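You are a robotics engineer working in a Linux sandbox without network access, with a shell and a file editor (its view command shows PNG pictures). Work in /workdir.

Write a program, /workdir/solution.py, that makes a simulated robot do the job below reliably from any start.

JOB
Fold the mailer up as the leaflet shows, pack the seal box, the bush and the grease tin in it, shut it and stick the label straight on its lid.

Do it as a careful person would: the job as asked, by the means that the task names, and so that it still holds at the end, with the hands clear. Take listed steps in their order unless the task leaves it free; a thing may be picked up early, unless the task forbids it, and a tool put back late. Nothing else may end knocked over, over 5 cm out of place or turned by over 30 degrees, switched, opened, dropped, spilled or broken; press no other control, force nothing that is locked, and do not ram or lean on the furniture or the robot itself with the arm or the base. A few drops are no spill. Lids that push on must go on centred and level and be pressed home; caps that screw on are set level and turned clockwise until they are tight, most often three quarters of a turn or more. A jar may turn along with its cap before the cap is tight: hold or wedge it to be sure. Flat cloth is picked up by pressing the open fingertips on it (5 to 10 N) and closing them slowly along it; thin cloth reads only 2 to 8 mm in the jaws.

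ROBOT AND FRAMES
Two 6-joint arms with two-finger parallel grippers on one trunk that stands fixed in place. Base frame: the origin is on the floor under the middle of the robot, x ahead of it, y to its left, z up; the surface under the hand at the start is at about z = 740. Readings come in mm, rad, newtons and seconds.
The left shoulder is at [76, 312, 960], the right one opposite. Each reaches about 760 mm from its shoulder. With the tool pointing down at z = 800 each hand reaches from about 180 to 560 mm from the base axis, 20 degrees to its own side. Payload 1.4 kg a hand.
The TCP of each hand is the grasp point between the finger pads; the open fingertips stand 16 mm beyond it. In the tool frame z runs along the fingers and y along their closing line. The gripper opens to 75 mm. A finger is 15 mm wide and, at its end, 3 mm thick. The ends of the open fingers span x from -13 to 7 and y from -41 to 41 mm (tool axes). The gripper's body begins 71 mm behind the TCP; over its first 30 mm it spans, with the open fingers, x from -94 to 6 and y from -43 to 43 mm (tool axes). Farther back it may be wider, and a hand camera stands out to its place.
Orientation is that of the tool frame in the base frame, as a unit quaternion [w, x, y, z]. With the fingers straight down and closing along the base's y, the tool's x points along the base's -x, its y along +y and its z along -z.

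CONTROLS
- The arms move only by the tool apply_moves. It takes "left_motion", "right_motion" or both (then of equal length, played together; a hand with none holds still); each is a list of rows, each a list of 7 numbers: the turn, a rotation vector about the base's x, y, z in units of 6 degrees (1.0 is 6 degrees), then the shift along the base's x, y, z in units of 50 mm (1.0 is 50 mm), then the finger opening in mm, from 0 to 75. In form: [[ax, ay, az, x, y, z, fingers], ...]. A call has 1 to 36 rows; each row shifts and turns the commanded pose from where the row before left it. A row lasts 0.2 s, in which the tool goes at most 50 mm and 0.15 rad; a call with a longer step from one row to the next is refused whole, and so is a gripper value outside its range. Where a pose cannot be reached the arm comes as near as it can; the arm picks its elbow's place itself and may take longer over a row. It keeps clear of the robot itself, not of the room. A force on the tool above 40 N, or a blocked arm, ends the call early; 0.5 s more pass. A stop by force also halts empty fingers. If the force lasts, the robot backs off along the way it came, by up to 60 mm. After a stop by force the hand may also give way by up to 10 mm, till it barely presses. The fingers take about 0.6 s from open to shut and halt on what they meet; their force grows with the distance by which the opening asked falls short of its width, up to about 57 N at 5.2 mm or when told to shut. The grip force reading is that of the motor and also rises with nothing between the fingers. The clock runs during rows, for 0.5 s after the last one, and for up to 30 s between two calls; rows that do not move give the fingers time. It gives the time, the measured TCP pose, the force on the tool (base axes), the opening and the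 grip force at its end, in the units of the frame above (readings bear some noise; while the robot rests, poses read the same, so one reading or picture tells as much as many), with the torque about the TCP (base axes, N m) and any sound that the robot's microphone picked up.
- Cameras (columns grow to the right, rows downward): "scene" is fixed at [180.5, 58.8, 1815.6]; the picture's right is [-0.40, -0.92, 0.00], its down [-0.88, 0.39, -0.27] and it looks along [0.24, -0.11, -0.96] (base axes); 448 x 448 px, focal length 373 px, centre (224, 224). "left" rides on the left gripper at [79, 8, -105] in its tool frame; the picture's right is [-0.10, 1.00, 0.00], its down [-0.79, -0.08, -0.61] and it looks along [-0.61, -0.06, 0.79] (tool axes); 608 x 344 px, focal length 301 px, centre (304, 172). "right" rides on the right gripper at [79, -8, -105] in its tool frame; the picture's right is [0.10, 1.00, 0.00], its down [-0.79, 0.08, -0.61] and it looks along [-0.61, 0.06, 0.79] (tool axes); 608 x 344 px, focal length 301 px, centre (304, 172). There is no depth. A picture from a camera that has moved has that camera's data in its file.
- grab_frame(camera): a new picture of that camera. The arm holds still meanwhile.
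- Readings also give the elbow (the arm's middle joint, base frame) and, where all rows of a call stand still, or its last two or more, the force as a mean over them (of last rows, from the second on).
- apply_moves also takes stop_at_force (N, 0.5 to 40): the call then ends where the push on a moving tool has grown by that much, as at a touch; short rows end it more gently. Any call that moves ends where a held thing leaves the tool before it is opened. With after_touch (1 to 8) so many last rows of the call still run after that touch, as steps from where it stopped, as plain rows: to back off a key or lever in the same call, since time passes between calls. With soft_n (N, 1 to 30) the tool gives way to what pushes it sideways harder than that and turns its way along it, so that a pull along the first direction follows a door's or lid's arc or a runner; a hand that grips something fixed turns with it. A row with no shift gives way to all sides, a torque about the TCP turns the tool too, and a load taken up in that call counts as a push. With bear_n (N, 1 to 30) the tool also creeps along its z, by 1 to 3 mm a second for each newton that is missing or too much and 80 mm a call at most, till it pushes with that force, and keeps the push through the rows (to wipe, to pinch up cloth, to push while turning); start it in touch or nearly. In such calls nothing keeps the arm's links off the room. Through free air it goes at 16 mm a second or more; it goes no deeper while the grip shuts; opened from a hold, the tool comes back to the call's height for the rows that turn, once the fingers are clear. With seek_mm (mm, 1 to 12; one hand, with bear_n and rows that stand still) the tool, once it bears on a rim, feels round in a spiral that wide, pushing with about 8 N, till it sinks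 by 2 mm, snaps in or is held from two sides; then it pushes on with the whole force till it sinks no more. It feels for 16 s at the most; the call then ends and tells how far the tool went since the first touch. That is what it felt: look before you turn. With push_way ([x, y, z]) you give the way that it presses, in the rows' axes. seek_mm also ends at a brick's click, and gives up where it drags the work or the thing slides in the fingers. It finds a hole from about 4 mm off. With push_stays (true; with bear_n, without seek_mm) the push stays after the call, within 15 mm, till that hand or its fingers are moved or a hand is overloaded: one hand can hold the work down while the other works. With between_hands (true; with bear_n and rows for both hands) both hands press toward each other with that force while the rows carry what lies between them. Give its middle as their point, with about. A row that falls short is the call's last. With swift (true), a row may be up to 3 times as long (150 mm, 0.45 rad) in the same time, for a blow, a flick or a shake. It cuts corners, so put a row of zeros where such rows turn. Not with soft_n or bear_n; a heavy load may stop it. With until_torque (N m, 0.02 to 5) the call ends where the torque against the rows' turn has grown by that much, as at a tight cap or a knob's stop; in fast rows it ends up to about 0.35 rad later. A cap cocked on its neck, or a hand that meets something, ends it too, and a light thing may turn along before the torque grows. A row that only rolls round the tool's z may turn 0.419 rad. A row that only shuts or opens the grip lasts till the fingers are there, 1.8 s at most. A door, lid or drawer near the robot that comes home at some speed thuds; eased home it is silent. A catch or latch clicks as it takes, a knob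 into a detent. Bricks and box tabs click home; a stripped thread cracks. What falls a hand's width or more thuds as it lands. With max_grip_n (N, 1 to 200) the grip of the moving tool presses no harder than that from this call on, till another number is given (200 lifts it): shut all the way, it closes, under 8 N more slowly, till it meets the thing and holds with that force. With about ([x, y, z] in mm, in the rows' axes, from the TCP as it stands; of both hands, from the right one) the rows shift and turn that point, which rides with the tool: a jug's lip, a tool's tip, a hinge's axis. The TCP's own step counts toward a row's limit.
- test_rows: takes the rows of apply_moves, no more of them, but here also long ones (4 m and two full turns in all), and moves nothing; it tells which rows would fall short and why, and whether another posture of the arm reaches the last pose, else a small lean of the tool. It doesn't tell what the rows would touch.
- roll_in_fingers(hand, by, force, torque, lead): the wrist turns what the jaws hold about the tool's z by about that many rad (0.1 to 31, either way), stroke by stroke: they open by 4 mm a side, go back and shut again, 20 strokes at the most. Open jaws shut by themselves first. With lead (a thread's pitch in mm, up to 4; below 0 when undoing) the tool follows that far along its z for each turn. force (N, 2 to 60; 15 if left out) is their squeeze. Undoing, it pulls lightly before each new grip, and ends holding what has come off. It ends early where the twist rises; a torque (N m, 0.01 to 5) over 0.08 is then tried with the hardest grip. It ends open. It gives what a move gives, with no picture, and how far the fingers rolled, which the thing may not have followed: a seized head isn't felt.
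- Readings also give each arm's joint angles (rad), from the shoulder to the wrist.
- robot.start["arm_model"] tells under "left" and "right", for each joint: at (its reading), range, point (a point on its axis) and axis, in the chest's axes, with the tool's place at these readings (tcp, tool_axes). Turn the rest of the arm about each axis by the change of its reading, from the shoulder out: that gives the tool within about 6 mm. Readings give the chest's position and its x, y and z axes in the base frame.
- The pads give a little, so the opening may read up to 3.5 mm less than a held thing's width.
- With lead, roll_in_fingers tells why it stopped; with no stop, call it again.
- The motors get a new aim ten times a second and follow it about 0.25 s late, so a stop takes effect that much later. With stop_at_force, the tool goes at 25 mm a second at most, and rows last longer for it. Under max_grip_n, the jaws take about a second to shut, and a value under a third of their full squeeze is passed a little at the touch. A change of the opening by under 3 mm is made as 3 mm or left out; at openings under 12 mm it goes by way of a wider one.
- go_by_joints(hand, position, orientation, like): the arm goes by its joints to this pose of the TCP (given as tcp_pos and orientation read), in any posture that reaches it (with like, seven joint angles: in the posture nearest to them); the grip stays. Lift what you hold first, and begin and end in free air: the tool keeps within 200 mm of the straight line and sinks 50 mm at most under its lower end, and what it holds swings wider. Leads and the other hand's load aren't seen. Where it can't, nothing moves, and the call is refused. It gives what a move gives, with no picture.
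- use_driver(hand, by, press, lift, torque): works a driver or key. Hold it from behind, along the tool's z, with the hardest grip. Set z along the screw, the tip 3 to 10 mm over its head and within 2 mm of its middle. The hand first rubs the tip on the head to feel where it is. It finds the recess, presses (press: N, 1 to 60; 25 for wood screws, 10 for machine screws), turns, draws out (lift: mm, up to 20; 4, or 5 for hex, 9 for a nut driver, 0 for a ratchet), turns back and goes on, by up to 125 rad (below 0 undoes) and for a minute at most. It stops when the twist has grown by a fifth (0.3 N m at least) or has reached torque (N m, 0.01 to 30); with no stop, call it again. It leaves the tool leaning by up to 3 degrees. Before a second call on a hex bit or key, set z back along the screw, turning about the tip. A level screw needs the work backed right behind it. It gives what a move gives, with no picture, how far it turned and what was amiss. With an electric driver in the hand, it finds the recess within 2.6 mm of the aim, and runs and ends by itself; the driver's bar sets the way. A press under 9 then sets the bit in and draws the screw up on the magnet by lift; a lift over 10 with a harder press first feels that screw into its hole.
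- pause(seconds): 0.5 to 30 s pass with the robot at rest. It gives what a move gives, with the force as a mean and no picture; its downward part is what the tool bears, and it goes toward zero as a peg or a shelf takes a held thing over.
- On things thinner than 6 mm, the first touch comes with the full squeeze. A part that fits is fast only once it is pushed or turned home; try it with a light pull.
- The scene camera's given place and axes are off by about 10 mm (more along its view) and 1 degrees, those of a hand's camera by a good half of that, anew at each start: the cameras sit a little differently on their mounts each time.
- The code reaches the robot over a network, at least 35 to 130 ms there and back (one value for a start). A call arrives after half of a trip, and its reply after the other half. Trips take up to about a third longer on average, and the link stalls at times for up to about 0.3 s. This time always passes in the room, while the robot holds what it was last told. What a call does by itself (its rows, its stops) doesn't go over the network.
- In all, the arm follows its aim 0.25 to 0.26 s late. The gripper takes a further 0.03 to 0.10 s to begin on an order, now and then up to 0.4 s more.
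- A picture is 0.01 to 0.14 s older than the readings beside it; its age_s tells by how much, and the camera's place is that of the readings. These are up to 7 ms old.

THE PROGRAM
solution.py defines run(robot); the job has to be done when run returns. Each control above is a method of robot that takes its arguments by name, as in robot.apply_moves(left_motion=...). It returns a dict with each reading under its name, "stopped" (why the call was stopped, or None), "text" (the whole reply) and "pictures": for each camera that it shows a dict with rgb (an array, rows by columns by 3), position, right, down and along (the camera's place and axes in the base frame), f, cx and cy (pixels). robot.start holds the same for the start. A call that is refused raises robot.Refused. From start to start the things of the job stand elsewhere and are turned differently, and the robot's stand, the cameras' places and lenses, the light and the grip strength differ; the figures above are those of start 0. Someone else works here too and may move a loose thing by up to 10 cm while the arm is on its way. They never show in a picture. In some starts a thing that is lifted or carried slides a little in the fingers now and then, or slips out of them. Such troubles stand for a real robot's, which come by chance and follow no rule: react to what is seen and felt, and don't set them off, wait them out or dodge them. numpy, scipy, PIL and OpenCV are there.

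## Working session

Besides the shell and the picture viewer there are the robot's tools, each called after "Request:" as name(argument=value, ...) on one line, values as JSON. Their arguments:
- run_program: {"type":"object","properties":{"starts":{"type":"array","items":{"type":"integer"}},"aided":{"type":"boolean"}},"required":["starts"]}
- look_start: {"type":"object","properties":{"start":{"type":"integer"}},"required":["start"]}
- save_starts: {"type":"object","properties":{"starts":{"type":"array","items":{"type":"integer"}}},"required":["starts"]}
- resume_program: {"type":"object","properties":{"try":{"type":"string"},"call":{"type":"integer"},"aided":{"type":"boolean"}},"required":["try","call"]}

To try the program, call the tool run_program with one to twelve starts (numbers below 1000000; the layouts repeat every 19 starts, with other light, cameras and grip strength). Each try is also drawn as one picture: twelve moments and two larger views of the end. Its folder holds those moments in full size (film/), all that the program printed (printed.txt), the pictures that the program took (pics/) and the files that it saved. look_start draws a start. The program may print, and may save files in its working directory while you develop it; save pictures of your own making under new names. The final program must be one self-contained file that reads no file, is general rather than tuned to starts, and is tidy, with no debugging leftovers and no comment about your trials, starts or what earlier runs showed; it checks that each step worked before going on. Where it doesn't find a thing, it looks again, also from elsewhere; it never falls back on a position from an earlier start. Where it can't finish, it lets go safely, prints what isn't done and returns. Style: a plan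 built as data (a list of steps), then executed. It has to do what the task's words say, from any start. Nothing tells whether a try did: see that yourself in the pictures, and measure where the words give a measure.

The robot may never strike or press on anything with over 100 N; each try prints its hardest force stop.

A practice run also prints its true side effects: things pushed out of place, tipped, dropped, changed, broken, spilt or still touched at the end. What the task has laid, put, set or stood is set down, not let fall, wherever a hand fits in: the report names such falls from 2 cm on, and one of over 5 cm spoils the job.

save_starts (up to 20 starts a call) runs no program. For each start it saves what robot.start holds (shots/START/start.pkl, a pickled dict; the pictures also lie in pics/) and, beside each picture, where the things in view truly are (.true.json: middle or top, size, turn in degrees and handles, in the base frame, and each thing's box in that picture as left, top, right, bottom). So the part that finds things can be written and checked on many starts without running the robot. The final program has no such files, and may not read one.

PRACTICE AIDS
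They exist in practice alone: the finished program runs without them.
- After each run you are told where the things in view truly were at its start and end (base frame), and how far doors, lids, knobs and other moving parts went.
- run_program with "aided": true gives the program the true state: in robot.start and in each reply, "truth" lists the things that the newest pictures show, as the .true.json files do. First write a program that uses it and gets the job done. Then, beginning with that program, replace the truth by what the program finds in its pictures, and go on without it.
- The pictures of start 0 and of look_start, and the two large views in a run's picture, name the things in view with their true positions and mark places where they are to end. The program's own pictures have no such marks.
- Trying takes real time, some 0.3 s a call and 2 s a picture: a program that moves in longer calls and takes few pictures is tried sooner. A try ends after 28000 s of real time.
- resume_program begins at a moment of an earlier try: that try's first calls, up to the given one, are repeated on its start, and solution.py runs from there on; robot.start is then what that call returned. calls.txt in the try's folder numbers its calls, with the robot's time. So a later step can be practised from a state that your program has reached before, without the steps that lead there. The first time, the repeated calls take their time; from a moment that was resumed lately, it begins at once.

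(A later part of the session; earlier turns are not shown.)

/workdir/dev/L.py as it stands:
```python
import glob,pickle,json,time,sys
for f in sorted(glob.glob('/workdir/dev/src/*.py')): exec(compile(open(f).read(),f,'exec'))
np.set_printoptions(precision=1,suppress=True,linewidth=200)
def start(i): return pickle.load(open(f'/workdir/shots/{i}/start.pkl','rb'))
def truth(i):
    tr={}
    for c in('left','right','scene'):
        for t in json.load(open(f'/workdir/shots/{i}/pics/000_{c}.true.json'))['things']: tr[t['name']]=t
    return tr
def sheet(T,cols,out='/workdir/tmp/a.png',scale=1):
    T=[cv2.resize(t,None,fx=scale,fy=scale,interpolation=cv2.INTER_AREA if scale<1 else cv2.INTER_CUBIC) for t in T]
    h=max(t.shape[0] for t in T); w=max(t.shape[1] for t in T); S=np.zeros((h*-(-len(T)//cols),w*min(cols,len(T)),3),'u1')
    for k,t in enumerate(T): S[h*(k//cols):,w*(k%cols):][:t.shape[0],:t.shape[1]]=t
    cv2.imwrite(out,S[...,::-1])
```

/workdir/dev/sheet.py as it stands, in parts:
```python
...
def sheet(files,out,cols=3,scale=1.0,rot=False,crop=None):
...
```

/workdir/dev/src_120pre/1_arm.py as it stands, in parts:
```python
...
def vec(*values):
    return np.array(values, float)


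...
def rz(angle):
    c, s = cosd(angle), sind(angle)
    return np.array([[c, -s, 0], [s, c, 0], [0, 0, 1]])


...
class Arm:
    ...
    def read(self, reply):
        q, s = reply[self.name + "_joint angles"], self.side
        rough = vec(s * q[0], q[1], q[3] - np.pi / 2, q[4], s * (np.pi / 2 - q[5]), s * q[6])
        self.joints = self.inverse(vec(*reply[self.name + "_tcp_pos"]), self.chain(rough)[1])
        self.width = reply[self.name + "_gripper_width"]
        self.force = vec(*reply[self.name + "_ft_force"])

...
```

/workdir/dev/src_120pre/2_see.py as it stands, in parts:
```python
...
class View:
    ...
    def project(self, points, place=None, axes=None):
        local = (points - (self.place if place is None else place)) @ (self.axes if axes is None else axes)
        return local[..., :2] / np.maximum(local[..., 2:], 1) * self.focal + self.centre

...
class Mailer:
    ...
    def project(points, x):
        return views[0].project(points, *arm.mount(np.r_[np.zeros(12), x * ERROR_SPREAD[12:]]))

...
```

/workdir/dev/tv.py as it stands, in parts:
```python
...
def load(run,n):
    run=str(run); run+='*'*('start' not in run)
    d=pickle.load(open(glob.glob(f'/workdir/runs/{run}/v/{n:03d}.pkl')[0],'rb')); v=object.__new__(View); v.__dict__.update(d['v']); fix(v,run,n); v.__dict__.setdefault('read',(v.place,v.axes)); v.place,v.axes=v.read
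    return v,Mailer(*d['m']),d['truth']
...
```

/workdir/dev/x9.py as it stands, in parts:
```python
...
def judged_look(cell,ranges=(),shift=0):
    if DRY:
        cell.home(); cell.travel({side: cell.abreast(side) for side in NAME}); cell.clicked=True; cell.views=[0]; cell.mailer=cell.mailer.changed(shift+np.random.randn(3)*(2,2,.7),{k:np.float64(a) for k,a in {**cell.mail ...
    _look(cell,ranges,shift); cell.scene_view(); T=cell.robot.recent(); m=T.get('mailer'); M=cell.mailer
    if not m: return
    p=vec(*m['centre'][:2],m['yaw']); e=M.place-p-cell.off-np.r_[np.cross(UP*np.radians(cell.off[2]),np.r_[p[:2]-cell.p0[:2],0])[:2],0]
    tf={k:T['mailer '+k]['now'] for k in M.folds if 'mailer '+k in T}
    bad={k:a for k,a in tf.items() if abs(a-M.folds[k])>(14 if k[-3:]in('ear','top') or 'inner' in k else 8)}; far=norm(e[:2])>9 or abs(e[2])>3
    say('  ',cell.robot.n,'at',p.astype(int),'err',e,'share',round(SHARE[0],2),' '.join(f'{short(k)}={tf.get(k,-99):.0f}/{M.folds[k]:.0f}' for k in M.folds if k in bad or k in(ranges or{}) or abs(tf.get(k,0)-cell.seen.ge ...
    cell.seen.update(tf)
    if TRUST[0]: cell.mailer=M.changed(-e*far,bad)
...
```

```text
truly, at the start (base frame, mm): mailer middle [326.0, 69.0, 741.0], turned -79.0 degrees; seal box middle [505.0, 410.0, 748.0], turned -81.0 degrees; mailer inside top [329.0, 70.0, 743.0], turned -79.0 degrees; bush middle [534.0, 494.0, 749.0], turned 18.0 degrees; grease tin middle [247.0, 401.0, 749.0], turned -107.0 degrees; label middle [462.0, -152.0, 815.0], turned -78.0 degrees; mailer right front ear middle [267.0, -56.0, 741.0], turned to -0.0 degrees (shut 90.0, open 0.0); mailer front wall middle [244.0, 52.0, 741.0], turned to 0.0 degrees (shut 90.0, open 0.0); mailer right outer wall middle [350.0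, -49.0, 741.0], turned to -0.0 degrees (shut 90.0, open 0.0); mailer right wall top middle [356.0, -81.0, 741.0], turned to 0.0 degrees (shut 90.0, open 0.0); mailer right inner wall middle [363.0, -113.0, 741.0], turned to 0.0 degrees (shut 90.0, open 0.0); mailer right back ear middle [428.0, -24.0, 741.0], turned to 0.0 degrees (shut 90.0, open 0.0); mailer back wall middle [408.0, 86.0, 741.0], turned to -0.0 degrees (shut 90.0, open 0.0); mailer left front ear middle [223.0, 161.0, 741.0], turned to -0.0 degrees (shut 90.0, open 0.0); mailer left outer wall middle [302.0, 187.0, 741.0], turned to -0.0 degrees (shut 90.0, open 0.0); mailer left wall top middle [295.0, 219.0, 741.0], turned to 0.0 degrees (shut 90.0, open 0.0)
truly, at the end (base frame, mm): mailer middle [326.0, 69.0, 741.0], turned -79.0 degrees; seal box middle [505.0, 410.0, 748.0], turned -81.0 degrees; mailer inside top [329.0, 70.0, 743.0], turned -79.0 degrees; bush middle [534.0, 494.0, 749.0], turned 18.0 degrees; grease tin middle [247.0, 401.0, 749.0], turned -107.0 degrees; label middle [467.0, -153.0, 859.0], turned -80.0 degrees; label feeder middle [500.0, -144.0, 777.0], turned -78.0 degrees; mailer right inner wall middle [363.0, -113.0, 741.0], turned to 0.0 degrees (shut 90.0, open 0.0); mailer right wall top middle [356.0, -81.0, 741.0], turned to 0.0 degrees (shut 90.0, open 0.0); mailer right outer wall middle [350.0, -49.0, 741.0], turned to -0.0 degrees (shut 90.0, open 0.0); mailer right back ear middle [428.0, -24.0, 741.0], turned to 0.0 degrees (shut 90.0, open 0.0); mailer right lid wing middle [508.0, 3.0, 741.0], turned to 0.0 degrees (shut 90.0, open 0.0); mailer right front ear middle [267.0, -56.0, 741.0], turned to -0.0 degrees (shut 90.0, open 0.0); mailer left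 inner wall middle [289.0, 251.0, 741.0], turned to 0.0 degrees (shut 90.0, open 0.0); mailer left wall top middle [295.0, 219.0, 741.0], turned to 0.0 degrees (shut 90.0, open 0.0); mailer left outer wall middle [302.0, 187.0, 741.0], turned to -0.0 degrees (shut 90.0, open 0.0)
truly, parts that move: mailer right front ear turns from 90 (shut) to 0 (open) degrees: -0 at the start, -0 to -0 on the way, -0 at the end; mailer front wall turns from 90 (shut) to 0 (open) degrees: 0 at the start, 0 to 0 on the way, 0 at the end; mailer right outer wall turns from 90 (shut) to 0 (open) degrees: -0 at the start, -0 to -0 on the way, -0 at the end; mailer right wall top turns from 90 (shut) to 0 (open) degrees: 0 at the start, 0 to 0 on the way, 0 at the end; mailer right inner wall turns from 90 (shut) to 0 (open) degrees: 0 at the start, 0 to 0 on the way, 0 at the end; mailer right back ear turns from 90 (shut) to 0 (open) degrees: 0 at the start, 0 to 0 on the way, 0 at the end; mailer back wall turns from 90 (shut) to 0 (open) degrees: -0 at the start, -0 to -0 on the way, -0 at the end; mailer left front ear turns from 90 (shut) to 0 (open) degrees: -0 at the start, -0 to -0 on the way, -0 at the end

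start 128: the program ran to its end; ended at 102 s after 63 calls; force stops 0; side effects: pk label is still touched; picture: runs/120_start128/film.png
truly, at the start (base frame, mm): mailer middle [286.0, -100.0, 741.0], turned -92.0 degrees; seal box middle [438.0, 207.0, 748.0], turned 50.0 degrees; mailer inside top [290.0, -100.0, 743.0], turned -92.0 degrees; bush middle [397.0, 126.0, 749.0], turned 22.0 degrees; grease tin middle [444.0, 299.0, 749.0], turned 107.0 degrees; label middle [319.0, -447.0, 815.0], turned -61.0 degrees; mailer right back ear middle [365.0, -214.0, 741.0], turned to 0.0 degrees (shut 90.0, open 0.0); mailer right outer wall middle [282.0, -220.0, 741.0], turned to -0.0 degrees (shut 90.0, open 0.0); mailer right wall top middle [281.0, -253.0, 741.0], turned to 0.0 degrees (shut 90.0, open 0.0); mailer back wall middle [370.0, -103.0, 741.0], turned to -0.0 degrees (shut 90.0, open 0.0); mailer right inner wall middle [280.0, -285.0, 741.0], turned to 0.0 degrees (shut 90.0, open 0.0); mailer right lid wing middle [449.0, -207.0, 741.0], turned to 0.0 degrees (shut 90.0, open 0.0); mailer lid middle [452.0, -105.0, 741.0], turned to -0.0 degrees (shut 90.0, open 0.0); mailer front wall middle [203.0, -97.0, 741.0], turned to 0.0 degrees (shut 90.0, open 0.0); label feeder middle [352.0, -428.0, 777.0], turned -61.0 degrees; mailer left back ear middle [372.0, 8.0, 741.0], turned to 0.0 degrees (shut 90.0, open 0.0)
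truly, at the end (base frame, mm): mailer middle [286.0, -100.0, 741.0], turned -92.0 degrees; seal box middle [438.0, 207.0, 748.0], turned 50.0 degrees; mailer inside top [290.0, -100.0, 743.0], turned -92.0 degrees; bush middle [397.0, 126.0, 749.0], turned 22.0 degrees; grease tin middle [444.0, 299.0, 749.0], turned 107.0 degrees; label middle [321.0, -443.0, 858.0], turned -59.0 degrees; label feeder middle [352.0, -428.0, 777.0], turned -61.0 degrees; mailer right outer wall middle [282.0, -220.0, 741.0], turned to -0.0 degrees (shut 90.0, open 0.0); mailer left inner wall middle [293.0, 86.0, 741.0], turned to 0.0 degrees (shut 90.0, open 0.0); mailer left wall top middle [292.0, 53.0, 741.0], turned to 0.0 degrees (shut 90.0, open 0.0); mailer back wall middle [370.0, -103.0, 741.0], turned to -0.0 degrees (shut 90.0, open 0.0); mailer front wall middle [203.0, -97.0, 741.0], turned to 0.0 degrees (shut 90.0, open 0.0); mailer left outer wall middle [290.0, 21.0, 741.0], turned to -0.0 degrees (shut 90.0, open 0.0); mailer left front ear middle [208.0, 14.0, 741.0], turned to -0.0 degrees (shut 90.0, open 0.0); mailer lid middle [452.0, -105.0, 741.0], turned to -0.0 degrees (shut 90.0, open 0.0); mailer left back ear middle [372.0, 8.0, 741.0], turned to 0.0 degrees (shut 90.0, open 0.0)
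truly, parts that move: mailer right back ear turns from 90 (shut) to 0 (open) degrees: 0 at the start, 0 to 0 on the way, 0 at the end; mailer right outer wall turns from 90 (shut) to 0 (open) degrees: -0 at the start, -0 to -0 on the way, -0 at the end; mailer right wall top turns from 90 (shut) to 0 (open) degrees: 0 at the start, 0 to 0 on the way, 0 at the end; mailer back wall turns from 90 (shut) to 0 (open) degrees: -0 at the start, -0 to -0 on the way, -0 at the end; mailer right inner wall turns from 90 (shut) to 0 (open) degrees: 0 at the start, 0 to 0 on the way, 0 at the end; mailer right lid wing turns from 90 (shut) to 0 (open) degrees: 0 at the start, 0 to 0 on the way, 0 at the end; mailer lid turns from 90 (shut) to 0 (open) degrees: -0 at the start, -0 to -0 on the way, -0 at the end; mailer front wall turns from 90 (shut) to 0 (open) degrees: 0 at the start, 0 to 0 on the way, 0 at the end

start 133: the program ran to its end; ended at 115 s after 65 calls; force stops 0; side effects: pk label is still touched; picture: runs/120_start133/film.png
truly, at the start (base frame, mm): mailer middle [348.0, -16.0, 741.0], turned -110.0 degrees; seal box middle [540.0, 325.0, 748.0], turned 172.0 degrees; mailer inside top [352.0, -17.0, 743.0], turned -110.0 degrees; bush middle [264.0, 166.0, 749.0], turned 145.0 degrees; grease tin middle [518.0, 162.0, 749.0], turned 98.0 degrees; label middle [490.0, -373.0, 815.0], turned -111.0 degrees; mailer right front ear middle [233.0, -93.0, 741.0], turned to -0.0 degrees (shut 90.0, open 0.0); mailer right outer wall middle [307.0, -129.0, 741.0], turned to -0.0 degrees (shut 90.0, open 0.0); mailer right wall top middle [296.0, -160.0, 741.0], turned to 0.0 degrees (shut 90.0, open 0.0); mailer right inner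 wall middle [285.0, -191.0, 741.0], turned to 0.0 degrees (shut 90.0, open 0.0); mailer front wall middle [270.0, 12.0, 741.0], turned to 0.0 degrees (shut 90.0, open 0.0); mailer right back ear middle [388.0, -148.0, 741.0], turned to 0.0 degrees (shut 90.0, open 0.0); mailer back wall middle [427.0, -44.0, 741.0], turned to -0.0 degrees (shut 90.0, open 0.0); mailer left front ear middle [308.0, 117.0, 741.0], turned to -0.0 degrees (shut 90.0, open 0.0); mailer right lid wing middle [470.0, -167.0, 741.0], turned to 0.0 degrees (shut 90.0, open 0.0); mailer left outer wall middle [389.0, 98.0, 741.0], turned to -0.0 degrees (shut 90.0, open 0.0)
truly, at the end (base frame, mm): mailer middle [348.0, -16.0, 741.0], turned -110.0 degrees; seal box middle [540.0, 325.0, 748.0], turned 172.0 degrees; grease tin middle [518.0, 162.0, 749.0], turned 98.0 degrees; label middle [495.0, -379.0, 862.0], turned -112.0 degrees; label feeder middle [526.0, -387.0, 777.0], turned -111.0 degrees; mailer right lid wing middle [470.0, -167.0, 741.0], turned to 0.0 degrees (shut 90.0, open 0.0); mailer right back ear middle [388.0, -148.0, 741.0], turned to 0.0 degrees (shut 90.0, open 0.0); mailer right inner wall middle [285.0, -191.0, 741.0], turned to 0.0 degrees (shut 90.0, open 0.0); mailer right wall top middle [296.0, -160.0, 741.0], turned to 0.0 degrees (shut 90.0, open 0.0); mailer right outer wall middle [307.0, -129.0, 741.0], turned to -0.0 degrees (shut 90.0, open 0.0); mailer tuck flap middle [577.0, -98.0, 741.0], turned to -0.0 degrees (shut 90.0, open 0.0); mailer lid middle [504.0, -72.0, 741.0], turned to -0.0 degrees (shut 90.0, open 0.0); mailer left inner wall middle [411.0, 159.0, 741.0], turned to 0.0 degrees (shut 90.0, open 0.0); mailer back wall middle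 [427.0, -44.0, 741.0], turned to -0.0 degrees (shut 90.0, open 0.0); mailer left outer wall middle [389.0, 98.0, 741.0], turned to -0.0 degrees (shut 90.0, open 0.0); mailer right front ear middle [233.0, -93.0, 741.0], turned to -0.0 degrees (shut 90.0, open 0.0)
truly, parts that move: mailer right front ear turns from 90 (shut) to 0 (open) degrees: -0 at the start, -0 to -0 on the way, -0 at the end; mailer right outer wall turns from 90 (shut) to 0 (open) degrees: -0 at the start, -0 to -0 on the way, -0 at the end; mailer right wall top turns from 90 (shut) to 0 (open) degrees: 0 at the start, 0 to 0 on the way, 0 at the end; mailer right inner wall turns from 90 (shut) to 0 (open) degrees: 0 at the start, 0 to 0 on the way, 0 at the end; mailer front wall turns from 90 (shut) to 0 (open) degrees: 0 at the start, 0 to 0 on the way, 0 at the end; mailer right back ear turns from 90 (shut) to 0 (open) degrees: 0 at the start, 0 to 0 on the way, 0 at the end; mailer back wall turns from 90 (shut) to 0 (open) degrees: -0 at the start, -0 to -0 on the way, -0 at the end; mailer left front ear turns from 90 (shut) to 0 (open) degrees: -0 at the start, -0 to -0 on the way, -0 at the end

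start 134: the program ran to its end; ended at 112 s after 65 calls; force stops 0; side effects: pk label is still touched; picture: runs/120_start134/film.png
truly, at the start (base frame, mm): mailer middle [331.0, 72.0, 741.0], turned -81.0 degrees; seal box middle [490.0, 367.0, 748.0], turned 46.0 degrees; mailer inside top [334.0, 72.0, 743.0], turned -81.0 degrees; bush middle [405.0, 312.0, 749.0], turned 41.0 degrees; grease tin middle [403.0, 437.0, 749.0], turned 81.0 degrees; label middle [488.0, -248.0, 815.0], turned -69.0 degrees; mailer right front ear middle [267.0, -51.0, 741.0], turned to -0.0 degrees (shut 90.0, open 0.0); mailer front wall middle [248.0, 59.0, 741.0], turned to -0.0 degrees (shut 90.0, open 0.0); mailer right outer wall middle [349.0, -47.0, 741.0], turned to -0.0 degrees (shut 90.0, open 0.0); mailer right wall top middle [354.0, -80.0, 741.0], turned to 0.0 degrees (shut 90.0, open 0.0); mailer right inner wall middle [359.0, -112.0, 741.0], turned to 0.0 degrees (shut 90.0, open 0.0); mailer right back ear middle [429.0, -25.0, 741.0], turned to 0.0 degrees (shut 90.0, open 0.0); mailer back wall middle [413.0, 85.0, 741.0], turned to -0.0 degrees (shut 90.0, open 0.0); mailer left front ear middle [232.0, 169.0, 741.0], turned to -0.0 degrees (shut 90.0, open 0.0); mailer left outer wall middle [312.0, 191.0, 741.0], turned to -0.0 degrees (shut 90.0, open 0.0); mailer left wall top middle [307.0, 223.0, 741.0], turned to 0.0 degrees (shut 90.0, open 0.0)
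truly, at the end (base frame, mm): mailer middle [331.0, 72.0, 741.0], turned -81.0 degrees; seal box middle [490.0, 367.0, 748.0], turned 46.0 degrees; mailer inside top [334.0, 72.0, 743.0], turned -81.0 degrees; bush middle [405.0, 312.0, 749.0], turned 41.0 degrees; grease tin middle [403.0, 437.0, 749.0], turned 81.0 degrees; label middle [494.0, -250.0, 859.0], turned -72.0 degrees; label feeder middle [523.0, -235.0, 777.0], turned -69.0 degrees; mailer right inner wall middle [359.0, -112.0, 741.0], turned to 0.0 degrees (shut 90.0, open 0.0); mailer left inner wall middle [302.0, 255.0, 741.0], turned to 0.0 degrees (shut 90.0, open 0.0); mailer right wall top middle [354.0, -80.0, 741.0], turned to 0.0 degrees (shut 90.0, open 0.0); mailer left wall top middle [307.0, 223.0, 741.0], turned to 0.0 degrees (shut 90.0, open 0.0); mailer right outer wall middle [349.0, -47.0, 741.0], turned to -0.0 degrees (shut 90.0, open 0.0); mailer right back ear middle [429.0, -25.0, 741.0], turned to 0.0 degrees (shut 90.0, open 0.0); mailer left outer wall middle [312.0, 191.0, 741.0], turned to -0.0 degrees (shut 90.0, open 0.0); mailer left back ear middle [395.0, 194.0, 741.0], turned to 0.0 degrees (shut 90.0, open 0.0); mailer left front ear middle [232.0, 169.0, 741.0], turned to -0.0 degrees (shut 90.0, open 0.0)
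truly, parts that move: mailer right front ear turns from 90 (shut) to 0 (open) degrees: -0 at the start, -0 to -0 on the way, -0 at the end; mailer front wall turns from 90 (shut) to 0 (open) degrees: -0 at the start, -0 to -0 on the way, -0 at the end; mailer right outer wall turns from 90 (shut) to 0 (open) degrees: -0 at the start, -0 to -0 on the way, -0 at the end; mailer right wall top turns from 90 (shut) to 0 (open) degrees: 0 at the start, 0 to 0 on the way, 0 at the end; mailer right inner wall turns from 90 (shut) to 0 (open) degrees: 0 at the start, 0 to 0 on the way, 0 at the end; mailer right back ear turns from 90 (shut) to 0 (open) degrees: 0 at the start, 0 to 0 on the way, 0 at the end; mailer back wall turns from 90 (shut) to 0 (open) degrees: -0 at the start, -0 to -0 on the way, -0 at the end; mailer left front ear turns from 90 (shut) to 0 (open) degrees: -0 at the start, -0 to -0 on the way, -0 at the end

start 125: the program ran to its end; ended at 108 s after 65 calls; force stops 0; side effects: pk label is still touched; picture: runs/120_start125/film.png
truly, at the start (base frame, mm): mailer middle [315.0, -137.0, 741.0], turned -127.0 degrees; seal box middle [242.0, 83.0, 748.0], turned -127.0 degrees; mailer inside top [319.0, -140.0, 743.0], turned -127.0 degrees; bush middle [480.0, 334.0, 749.0], turned -163.0 degrees; grease tin middle [254.0, 175.0, 749.0], turned 35.0 degrees; label middle [412.0, -445.0, 815.0], turned -55.0 degrees; mailer right outer wall middle [242.0, -233.0, 741.0], turned to -0.0 degrees (shut 90.0, open 0.0); mailer left front ear middle [317.0, 1.0, 741.0], turned to -0.0 degrees (shut 90.0, open 0.0); mailer right wall top middle [223.0, -259.0, 741.0], turned to 0.0 degrees (shut 90.0, open 0.0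); mailer right back ear middle [314.0, -275.0, 741.0], turned to 0.0 degrees (shut 90.0, open 0.0); mailer right front ear middle [183.0, -176.0, 741.0], turned to -0.0 degrees (shut 90.0, open 0.0); mailer back wall middle [382.0, -188.0, 741.0], turned to -0.0 degrees (shut 90.0, open 0.0); mailer front wall middle [249.0, -87.0, 741.0], turned to 0.0 degrees (shut 90.0, open 0.0); mailer right inner wall middle [203.0, -285.0, 741.0], turned to 0.0 degrees (shut 90.0, open 0.0); mailer left wall top middle [408.0, -15.0, 741.0], turned to 0.0 degrees (shut 90.0, open 0.0); mailer left outer wall middle [388.0, -41.0, 741.0], turned to -0.0 degrees (shut 90.0, open 0.0)
truly, at the end (base frame, mm): mailer middle [315.0, -137.0, 741.0], turned -127.0 degrees; seal box middle [242.0, 83.0, 748.0], turned -127.0 degrees; mailer inside top [319.0, -140.0, 743.0], turned -127.0 degrees; bush middle [480.0, 334.0, 749.0], turned -163.0 degrees; grease tin middle [254.0, 175.0, 749.0], turned 35.0 degrees; label middle [418.0, -441.0, 865.0], turned -56.0 degrees; label feeder middle [443.0, -423.0, 777.0], turned -55.0 degrees; mailer right lid wing middle [386.0, -318.0, 741.0], turned to 0.0 degrees (shut 90.0, open 0.0); mailer right back ear middle [314.0, -275.0, 741.0], turned to 0.0 degrees (shut 90.0, open 0.0); mailer tuck flap middle [509.0, -285.0, 741.0], turned to -0.0 degrees (shut 90.0, open 0.0); mailer lid middle [447.0, -237.0, 741.0], turned to -0.0 degrees (shut 90.0, open 0.0); mailer right inner wall middle [203.0, -285.0, 741.0], turned to 0.0 degrees (shut 90.0, open 0.0); mailer right wall top middle [223.0, -259.0, 741.0], turned to 0.0 degrees (shut 90.0, open 0.0); mailer right outer wall middle [242.0, -233.0, 741.0], turned to -0.0 degrees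 (shut 90.0, open 0.0); mailer back wall middle [382.0, -188.0, 741.0], turned to -0.0 degrees (shut 90.0, open 0.0); mailer left lid wing middle [509.0, -157.0, 741.0], turned to 0.0 degrees (shut 90.0, open 0.0)
truly, parts that move: mailer right outer wall turns from 90 (shut) to 0 (open) degrees: -0 at the start, -0 to -0 on the way, -0 at the end; mailer left front ear turns from 90 (shut) to 0 (open) degrees: -0 at the start, -0 to -0 on the way, -0 at the end; mailer right wall top turns from 90 (shut) to 0 (open) degrees: 0 at the start, 0 to 0 on the way, 0 at the end; mailer right back ear turns from 90 (shut) to 0 (open) degrees: 0 at the start, 0 to 0 on the way, 0 at the end; mailer right front ear turns from 90 (shut) to 0 (open) degrees: -0 at the start, -0 to -0 on the way, -0 at the end; mailer back wall turns from 90 (shut) to 0 (open) degrees: -0 at the start, -0 to -0 on the way, -0 at the end; mailer front wall turns from 90 (shut) to 0 (open) degrees: 0 at the start, 0 to 0 on the way, 0 at the end; mailer right inner wall turns from 90 (shut) to 0 (open) degrees: 0 at the start, 0 to 0 on the way, 0 at the end

start 127: the program ran to its end; ended at 109 s after 65 calls; force stops 0; side effects: pk label is still touched; picture: runs/120_start127/film.png
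truly, at the start (base frame, mm): mailer middle [260.0, 97.0, 741.0], turned -83.0 degrees; seal box middle [537.0, 339.0, 748.0], turned -95.0 degrees; mailer inside top [264.0, 97.0, 743.0], turned -83.0 degrees; bush middle [351.0, 343.0, 749.0], turned 130.0 degrees; grease tin middle [421.0, 273.0, 749.0], turned -163.0 degrees; label middle [384.0, -376.0, 815.0], turned -127.0 degrees; mailer right outer wall middle [274.0, -23.0, 741.0], turned to -0.0 degrees (shut 90.0, open 0.0); mailer right wall top middle [278.0, -55.0, 741.0], turned to 0.0 degrees (shut 90.0, open 0.0); mailer left wall top middle [241.0, 249.0, 741.0], turned to 0.0 degrees (shut 90.0, open 0.0); mailer left back ear middle [327.0, 217.0, 741.0], turned to 0.0 degrees (shut 90.0, open 0.0); mailer left inner wall middle [237.0, 281.0, 741.0], turned to 0.0 degrees (shut 90.0, open 0.0); mailer right inner wall middle [282.0, -87.0, 741.0], turned to 0.0 degrees (shut 90.0, open 0.0); mailer left outer wall middle [245.0, 216.0, 741.0], turned to -0.0 degrees (shut 90.0, open 0.0); mailer right front ear middle [192.0, -24.0, 741.0], turned to -0.0 degrees (shut 90.0, open 0.0); mailer right back ear middle [355.0, -3.0, 741.0], turned to 0.0 degrees (shut 90.0, open 0.0); mailer left lid wing middle [412.0, 218.0, 741.0], turned to 0.0 degrees (shut 90.0, open 0.0)
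truly, at the end (base frame, mm): mailer middle [260.0, 97.0, 741.0], turned -83.0 degrees; seal box middle [537.0, 339.0, 748.0], turned -95.0 degrees; mailer inside top [264.0, 97.0, 743.0], turned -83.0 degrees; bush middle [351.0, 343.0, 749.0], turned 130.0 degrees; grease tin middle [421.0, 273.0, 749.0], turned -163.0 degrees; label middle [388.0, -382.0, 864.0], turned -128.0 degrees; label feeder middle [414.0, -399.0, 777.0], turned -127.0 degrees; mailer left inner wall middle [237.0, 281.0, 741.0], turned to 0.0 degrees (shut 90.0, open 0.0); mailer left wall top middle [241.0, 249.0, 741.0], turned to 0.0 degrees (shut 90.0, open 0.0); mailer left back ear middle [327.0, 217.0, 741.0], turned to 0.0 degrees (shut 90.0, open 0.0); mailer left outer wall middle [245.0, 216.0, 741.0], turned to -0.0 degrees (shut 90.0, open 0.0); mailer left lid wing middle [412.0, 218.0, 741.0], turned to 0.0 degrees (shut 90.0, open 0.0); mailer left front ear middle [164.0, 197.0, 741.0], turned to -0.0 degrees (shut 90.0, open 0.0); mailer right inner wall middle [282.0, -87.0, 741.0], turned to 0.0 degrees (shut 90.0, open 0.0); mailer back wall middle [343.0, 107.0, 741.0], turned to -0.0 degrees (shut 90.0, open 0.0); mailer right wall top middle [278.0, -55.0, 741.0], turned to 0.0 degrees (shut 90.0, open 0.0)
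truly, parts that move: mailer right outer wall turns from 90 (shut) to 0 (open) degrees: -0 at the start, -0 to -0 on the way, -0 at the end; mailer right wall top turns from 90 (shut) to 0 (open) degrees: 0 at the start, 0 to 0 on the way, 0 at the end; mailer left wall top turns from 90 (shut) to 0 (open) degrees: 0 at the start, 0 to 0 on the way, 0 at the end; mailer left back ear turns from 90 (shut) to 0 (open) degrees: 0 at the start, 0 to 0 on the way, 0 at the end; mailer left inner wall turns from 90 (shut) to 0 (open) degrees: 0 at the start, 0 to 0 on the way, 0 at the end; mailer right inner wall turns from 90 (shut) to 0 (open) degrees: 0 at the start, 0 to 0 on the way, 0 at the end; mailer left outer wall turns from 90 (shut) to 0 (open) degrees: -0 at the start, -0 to -0 on the way, -0 at the end; mailer right front ear turns from 90 (shut) to 0 (open) degrees: -0 at the start, -0 to -0 on the way, -0 at the end

start 124: the program ran to its end; ended at 111 s after 65 calls; force stops 0; side effects: pk label is still touched; picture: runs/120_start124/film.png
truly, at the start (base frame, mm): mailer middle [411.0, 151.0, 741.0], turned -111.0 degrees; seal box middle [616.0, 418.0, 748.0], turned -124.0 degrees; mailer inside top [414.0, 150.0, 743.0], turned -111.0 degrees; bush middle [393.0, 392.0, 749.0], turned -103.0 degrees; grease tin middle [584.0, 314.0, 749.0], turned -34.0 degrees; label middle [434.0, -323.0, 815.0], turned -68.0 degrees; mailer left front ear middle [373.0, 284.0, 741.0], turned to -0.0 degrees (shut 90.0, open 0.0); mailer right front ear middle [294.0, 76.0, 741.0], turned to -0.0 degrees (shut 90.0, open 0.0); mailer right inner wall middle [345.0, -22.0, 741.0], turned to 0.0 degrees (shut 90.0, open 0.0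); mailer right wall top middle [356.0, 8.0, 741.0], turned to 0.0 degrees (shut 90.0, open 0.0); mailer right outer wall middle [368.0, 39.0, 741.0], turned to -0.0 degrees (shut 90.0, open 0.0); mailer front wall middle [333.0, 181.0, 741.0], turned to 0.0 degrees (shut 90.0, open 0.0); mailer left outer wall middle [453.0, 264.0, 741.0], turned to -0.0 degrees (shut 90.0, open 0.0); mailer left wall top middle [465.0, 295.0, 741.0], turned to 0.0 degrees (shut 90.0, open 0.0); mailer left inner wall middle [476.0, 325.0, 741.0], turned to 0.0 degrees (shut 90.0, open 0.0); mailer right back ear middle [448.0, 18.0, 741.0], turned to 0.0 degrees (shut 90.0, open 0.0)
truly, at the end (base frame, mm): mailer middle [411.0, 151.0, 741.0], turned -111.0 degrees; seal box middle [616.0, 418.0, 748.0], turned -124.0 degrees; mailer inside top [414.0, 150.0, 743.0], turned -111.0 degrees; bush middle [393.0, 392.0, 749.0], turned -103.0 degrees; grease tin middle [584.0, 314.0, 749.0], turned -34.0 degrees; label middle [435.0, -316.0, 866.0], turned -65.0 degrees; label feeder middle [469.0, -309.0, 777.0], turned -68.0 degrees; mailer left front ear middle [373.0, 284.0, 741.0], turned to -0.0 degrees (shut 90.0, open 0.0); mailer left inner wall middle [476.0, 325.0, 741.0], turned to 0.0 degrees (shut 90.0, open 0.0); mailer left wall top middle [465.0, 295.0, 741.0], turned to 0.0 degrees (shut 90.0, open 0.0); mailer left outer wall middle [453.0, 264.0, 741.0], turned to -0.0 degrees (shut 90.0, open 0.0); mailer front wall middle [333.0, 181.0, 741.0], turned to 0.0 degrees (shut 90.0, open 0.0); mailer left back ear middle [527.0, 226.0, 741.0], turned to 0.0 degrees (shut 90.0, open 0.0); mailer right front ear middle [294.0, 76.0, 741.0], turned to -0.0 degrees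 (shut 90.0, open 0.0); mailer back wall middle [489.0, 122.0, 741.0], turned to -0.0 degrees (shut 90.0, open 0.0); mailer right back ear middle [448.0, 18.0, 741.0], turned to 0.0 degrees (shut 90.0, open 0.0)
truly, parts that move: mailer left front ear turns from 90 (shut) to 0 (open) degrees: -0 at the start, -0 to -0 on the way, -0 at the end; mailer right front ear turns from 90 (shut) to 0 (open) degrees: -0 at the start, -0 to -0 on the way, -0 at the end; mailer right inner wall turns from 90 (shut) to 0 (open) degrees: 0 at the start, 0 to 0 on the way, 0 at the end; mailer right wall top turns from 90 (shut) to 0 (open) degrees: 0 at the start, 0 to 0 on the way, 0 at the end; mailer right outer wall turns from 90 (shut) to 0 (open) degrees: -0 at the start, -0 to -0 on the way, -0 at the end; mailer front wall turns from 90 (shut) to 0 (open) degrees: 0 at the start, 0 to 0 on the way, 0 at the end; mailer left outer wall turns from 90 (shut) to 0 (open) degrees: -0 at the start, -0 to -0 on the way, -0 at the end; mailer left wall top turns from 90 (shut) to 0 (open) degrees: 0 at the start, 0 to 0 on the way, 0 at the end

start 130: the program ran to its end; ended at 125 s after 79 calls; force stops 0; side effects: pk label is still touched; picture: runs/120_start130/film.png
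truly, at the start (base frame, mm): mailer middle [354.0, -152.0, 741.0], turned -96.0 degrees; seal box middle [394.0, 276.0, 748.0], turned -49.0 degrees; mailer inside top [358.0, -152.0, 743.0], turned -96.0 degrees; bush middle [493.0, 115.0, 749.0], turned 159.0 degrees; grease tin middle [631.0, 136.0, 749.0], turned 51.0 degrees; label middle [343.0, -451.0, 815.0], turned -109.0 degrees; mailer right outer wall middle [341.0, -272.0, 741.0], turned to -0.0 degrees (shut 90.0, open 0.0); mailer right front ear middle [260.0, -254.0, 741.0], turned to -0.0 degrees (shut 90.0, open 0.0); mailer front wall middle [271.0, -143.0, 741.0], turned to 0.0 degrees (shut 90.0, open 0.0); mailer right wall top middle [338.0, -304.0, 741.0], turned to 0.0 degrees (shut 90.0, open 0.0); mailer right back ear middle [424.0, -271.0, 741.0], turned to 0.0 degrees (shut 90.0, open 0.0); mailer back wall middle [437.0, -161.0, 741.0], turned to -0.0 degrees (shut 90.0, open 0.0); mailer right inner wall middle [334.0, -337.0, 741.0], turned to 0.0 degrees (shut 90.0, open 0.0); mailer left outer wall middle [366.0, -32.0, 741.0], turned to -0.0 degrees (shut 90.0, open 0.0); mailer left front ear middle [284.0, -33.0, 741.0], turned to -0.0 degrees (shut 90.0, open 0.0); mailer right lid wing middle [508.0, -270.0, 741.0], turned to 0.0 degrees (shut 90.0, open 0.0)
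truly, at the end (base frame, mm): mailer middle [354.0, -152.0, 741.0], turned -96.0 degrees; seal box middle [394.0, 276.0, 748.0], turned -49.0 degrees; mailer inside top [358.0, -152.0, 743.0], turned -96.0 degrees; bush middle [493.0, 115.0, 749.0], turned 159.0 degrees; grease tin middle [631.0, 136.0, 749.0], turned 51.0 degrees; label middle [345.0, -450.0, 859.0], turned -103.0 degrees; label feeder middle [379.0, -464.0, 777.0], turned -109.0 degrees; mailer right inner wall middle [334.0, -337.0, 741.0], turned to 0.0 degrees (shut 90.0, open 0.0); mailer right wall top middle [338.0, -304.0, 741.0], turned to 0.0 degrees (shut 90.0, open 0.0); mailer right outer wall middle [341.0, -272.0, 741.0], turned to -0.0 degrees (shut 90.0, open 0.0); mailer right back ear middle [424.0, -271.0, 741.0], turned to 0.0 degrees (shut 90.0, open 0.0); mailer right lid wing middle [508.0, -270.0, 741.0], turned to 0.0 degrees (shut 90.0, open 0.0); mailer front wall middle [271.0, -143.0, 741.0], turned to 0.0 degrees (shut 90.0, open 0.0); mailer back wall middle [437.0, -161.0, 741.0], turned to -0.0 degrees (shut 90.0, open 0.0); mailer lid middle [518.0, -169.0, 741.0], turned to -0.0 degrees (shut 90.0, open 0.0); mailer left inner wall middle [373.0, 33.0, 741.0], turned to 0.0 degrees (shut 90.0, open 0.0)
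truly, parts that move: mailer right outer wall turns from 90 (shut) to 0 (open) degrees: -0 at the start, -0 to -0 on the way, -0 at the end; mailer right front ear turns from 90 (shut) to 0 (open) degrees: -0 at the start, -0 to -0 on the way, -0 at the end; mailer front wall turns from 90 (shut) to 0 (open) degrees: 0 at the start, 0 to 0 on the way, 0 at the end; mailer right wall top turns from 90 (shut) to 0 (open) degrees: 0 at the start, 0 to 0 on the way, 0 at the end; mailer right back ear turns from 90 (shut) to 0 (open) degrees: 0 at the start, 0 to 0 on the way, 0 at the end; mailer back wall turns from 90 (shut) to 0 (open) degrees: -0 at the start, -0 to -0 on the way, -0 at the end; mailer right inner wall turns from 90 (shut) to 0 (open) degrees: 0 at the start, 0 to 0 on the way, 0 at the end; mailer left outer wall turns from 90 (shut) to 0 (open) degrees: -0 at the start, -0 to -0 on the way, -0 at the end

start 138: the program ran to its end; ended at 117 s after 71 calls; force stops 0; side effects: pk label is still touched; picture: runs/120_start138/film.png
truly, at the start (base frame, mm): mailer middle [440.0, -51.0, 741.0], turned -91.0 degrees; seal box middle [476.0, 268.0, 748.0], turned -32.0 degrees; mailer inside top [444.0, -51.0, 743.0], turned -91.0 degrees; bush middle [608.0, 206.0, 749.0], turned 171.0 degrees; grease tin middle [608.0, 294.0, 749.0], turned -75.0 degrees; label middle [626.0, -426.0, 815.0], turned -94.0 degrees; mailer right front ear middle [357.0, -161.0, 741.0], turned to -0.0 degrees (shut 90.0, open 0.0); mailer front wall middle [357.0, -50.0, 741.0], turned to 0.0 degrees (shut 90.0, open 0.0); mailer right outer wall middle [439.0, -171.0, 741.0], turned to -0.0 degrees (shut 90.0, open 0.0); mailer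 right wall top middle [438.0, -204.0, 741.0], turned to 0.0 degrees (shut 90.0, open 0.0); mailer right inner wall middle [438.0, -236.0, 741.0], turned to 0.0 degrees (shut 90.0, open 0.0); mailer left front ear middle [359.0, 61.0, 741.0], turned to -0.0 degrees (shut 90.0, open 0.0); mailer right back ear middle [521.0, -163.0, 741.0], turned to 0.0 degrees (shut 90.0, open 0.0); mailer back wall middle [524.0, -51.0, 741.0], turned to -0.0 degrees (shut 90.0, open 0.0); mailer left outer wall middle [441.0, 70.0, 741.0], turned to -0.0 degrees (shut 90.0, open 0.0); mailer left wall top middle [442.0, 103.0, 741.0], turned to 0.0 degrees (shut 90.0, open 0.0)
truly, at the end (base frame, mm): mailer middle [440.0, -51.0, 741.0], turned -91.0 degrees; seal box middle [476.0, 268.0, 748.0], turned -32.0 degrees; mailer inside top [444.0, -51.0, 743.0], turned -91.0 degrees; bush middle [608.0, 206.0, 749.0], turned 171.0 degrees; grease tin middle [608.0, 294.0, 749.0], turned -75.0 degrees; label middle [633.0, -429.0, 860.0], turned -94.0 degrees; label feeder middle [664.0, -428.0, 777.0], turned -94.0 degrees; mailer right inner wall middle [438.0, -236.0, 741.0], turned to 0.0 degrees (shut 90.0, open 0.0); mailer right wall top middle [438.0, -204.0, 741.0], turned to 0.0 degrees (shut 90.0, open 0.0); mailer right back ear middle [521.0, -163.0, 741.0], turned to 0.0 degrees (shut 90.0, open 0.0); mailer right lid wing middle [605.0, -153.0, 741.0], turned to 0.0 degrees (shut 90.0, open 0.0); mailer right outer wall middle [439.0, -171.0, 741.0], turned to -0.0 degrees (shut 90.0, open 0.0); small gauge box middle [890.0, -574.0, 830.0], turned -88.0 degrees; mailer left inner wall middle [442.0, 135.0, 741.0], turned to 0.0 degrees (shut 90.0, open 0.0); small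 gauge box middle [890.0, -570.0, 770.0], turned -93.0 degrees; mailer right front ear middle [357.0, -161.0, 741.0], turned to -0.0 degrees (shut 90.0, open 0.0)
truly, parts that move: mailer right front ear turns from 90 (shut) to 0 (open) degrees: -0 at the start, -0 to -0 on the way, -0 at the end; mailer front wall turns from 90 (shut) to 0 (open) degrees: 0 at the start, 0 to 0 on the way, 0 at the end; mailer right outer wall turns from 90 (shut) to 0 (open) degrees: -0 at the start, -0 to -0 on the way, -0 at the end; mailer right wall top turns from 90 (shut) to 0 (open) degrees: 0 at the start, 0 to 0 on the way, 0 at the end; mailer right inner wall turns from 90 (shut) to 0 (open) degrees: 0 at the start, 0 to 0 on the way, 0 at the end; mailer left front ear turns from 90 (shut) to 0 (open) degrees: -0 at the start, -0 to -0 on the way, -0 at the end; mailer right back ear turns from 90 (shut) to 0 (open) degrees: 0 at the start, 0 to 0 on the way, 0 at the end; mailer back wall turns from 90 (shut) to 0 (open) degrees: -0 at the start, -0 to -0 on the way, -0 at the end
```

```bash
cd /workdir && for d in runs/120_start*; do echo "${d#runs/120_} $(grep -h 'find\|grasp\|!!\|EXC' $d/log.txt | sed 's/np.float64//g' | tr -s ' ' | cut -c1-70| tr '\n' '|')"; done
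cat > tmp/lv.py <<'EOF'
import sys; sys.argv=['x']; exec(open('/workdir/dev/tv.py').read())
import re
def cases(run=120):
    for d in sorted(glob.glob(f'/workdir/runs/{run}_start*')):
        L=open(d+'/log.txt').read(); n=int(re.search(r'call (\d+) t=\d+ raised',L)[1]); r=d.split('/')[-1]
        st=pickle.load(open(f'{d}/st/{n}.pkl','rb')); yield r,n,st['label']
if __name__=='__main__':
    ims=[]
    for r,n,lab in cases():
        v=load(r,n)[0]; im=v.rgb.copy()
        P=v.project(vec(*lab[:2],815)+vec((-35,-45,0),(35,-45,0),(35,45,0),(-35,45,0))@rz(lab[2]).T)
        cv2.polylines(im,[P.round().astype(np.int32)],True,(255,0,0),1); ims.append(cv2.resize(im,None,fx=.8,fy=.8))
    sheet(ims,3)
EOF
python3 tmp/lv.py
```

```text
start112 find seal box 6 [276.2 203.9 157.7] [ 2.3 -5.3 -0.3]|grasp ((45.0), -1, 64)|
start124 find seal box 4 [595.4 422.9 57.4] [1.9 4.8 0.4]|grasp ((45.0), -1, 70)|
start125 find seal box 2 [236.6 90. 52.1] [ 1.6 -9.5 0.2]|find grease tin 2 [250. 179.7 135. ] [ 2.2 -7.1 0. ]|grasp ((0.0), -1, 79)|
start127 find seal box 2 [528.7 356.8 86.6] [-4.9 1. 0.2]|find bush 2 [331.5 365.2 153.4] [ 5.6 -4.3 -36.9]|grasp ((-22.5), 1, 79)|
start128 find seal box 2 [443.4 211.7 50. ] [-3.4 2.3 0.2]|grasp ((15.0), -1, 64)|
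start130 find seal box 12 [398.4 278.1 130.6] [ 1.8 -1.6 0. ]|find grease tin 6 [618.7 154.2 135. ] [ 17.8 -17.9 -90. ]|grasp ((37.5), -1, 58)|
start133 find seal box 2 [552.6 315.7 171.6] [-1.8 0.8 -0.2]|find grease tin 2 [524.3 163.4 135. ] [ 2.3 -9.9 -90. ]|grasp ((-22.5), 1, 79)|
start134 find seal box 2 [496.7 365.1 45. ] [-1.1 2.8 0. ]|find bush 2 [409.7 315.9 90. ] [ 0.7 -3.9 0. ]|grasp ((-30.0), 1, 67)|
start135 find seal box 2 [323.2 398.4 22.9] [1.5 1.8 1. ]|grasp ((-22.5), 1, 70)|
start138 find seal box 4 [470.8 272.6 147.4] [ 0.5 -4.4 0.6]|find grease tin 6 [603.8 289.4 180. ] [ -2. -0.8 -135. ]|grasp ((-22.5), 1, 79)|
start139 find seal box 2 [429.5 317.1 80.1] [ 1. -5.4 0.1]|grasp ((37.5), -1, 58)|
start140 find seal box 2 [510.3 414.7 98.7] [ 0.6 -2.8 -0.3]|find grease tin 2 [251. 408.1 135. ] [ 2.7 -2.2 -45. ]|grasp ((-22.5), 1, 70)|
```

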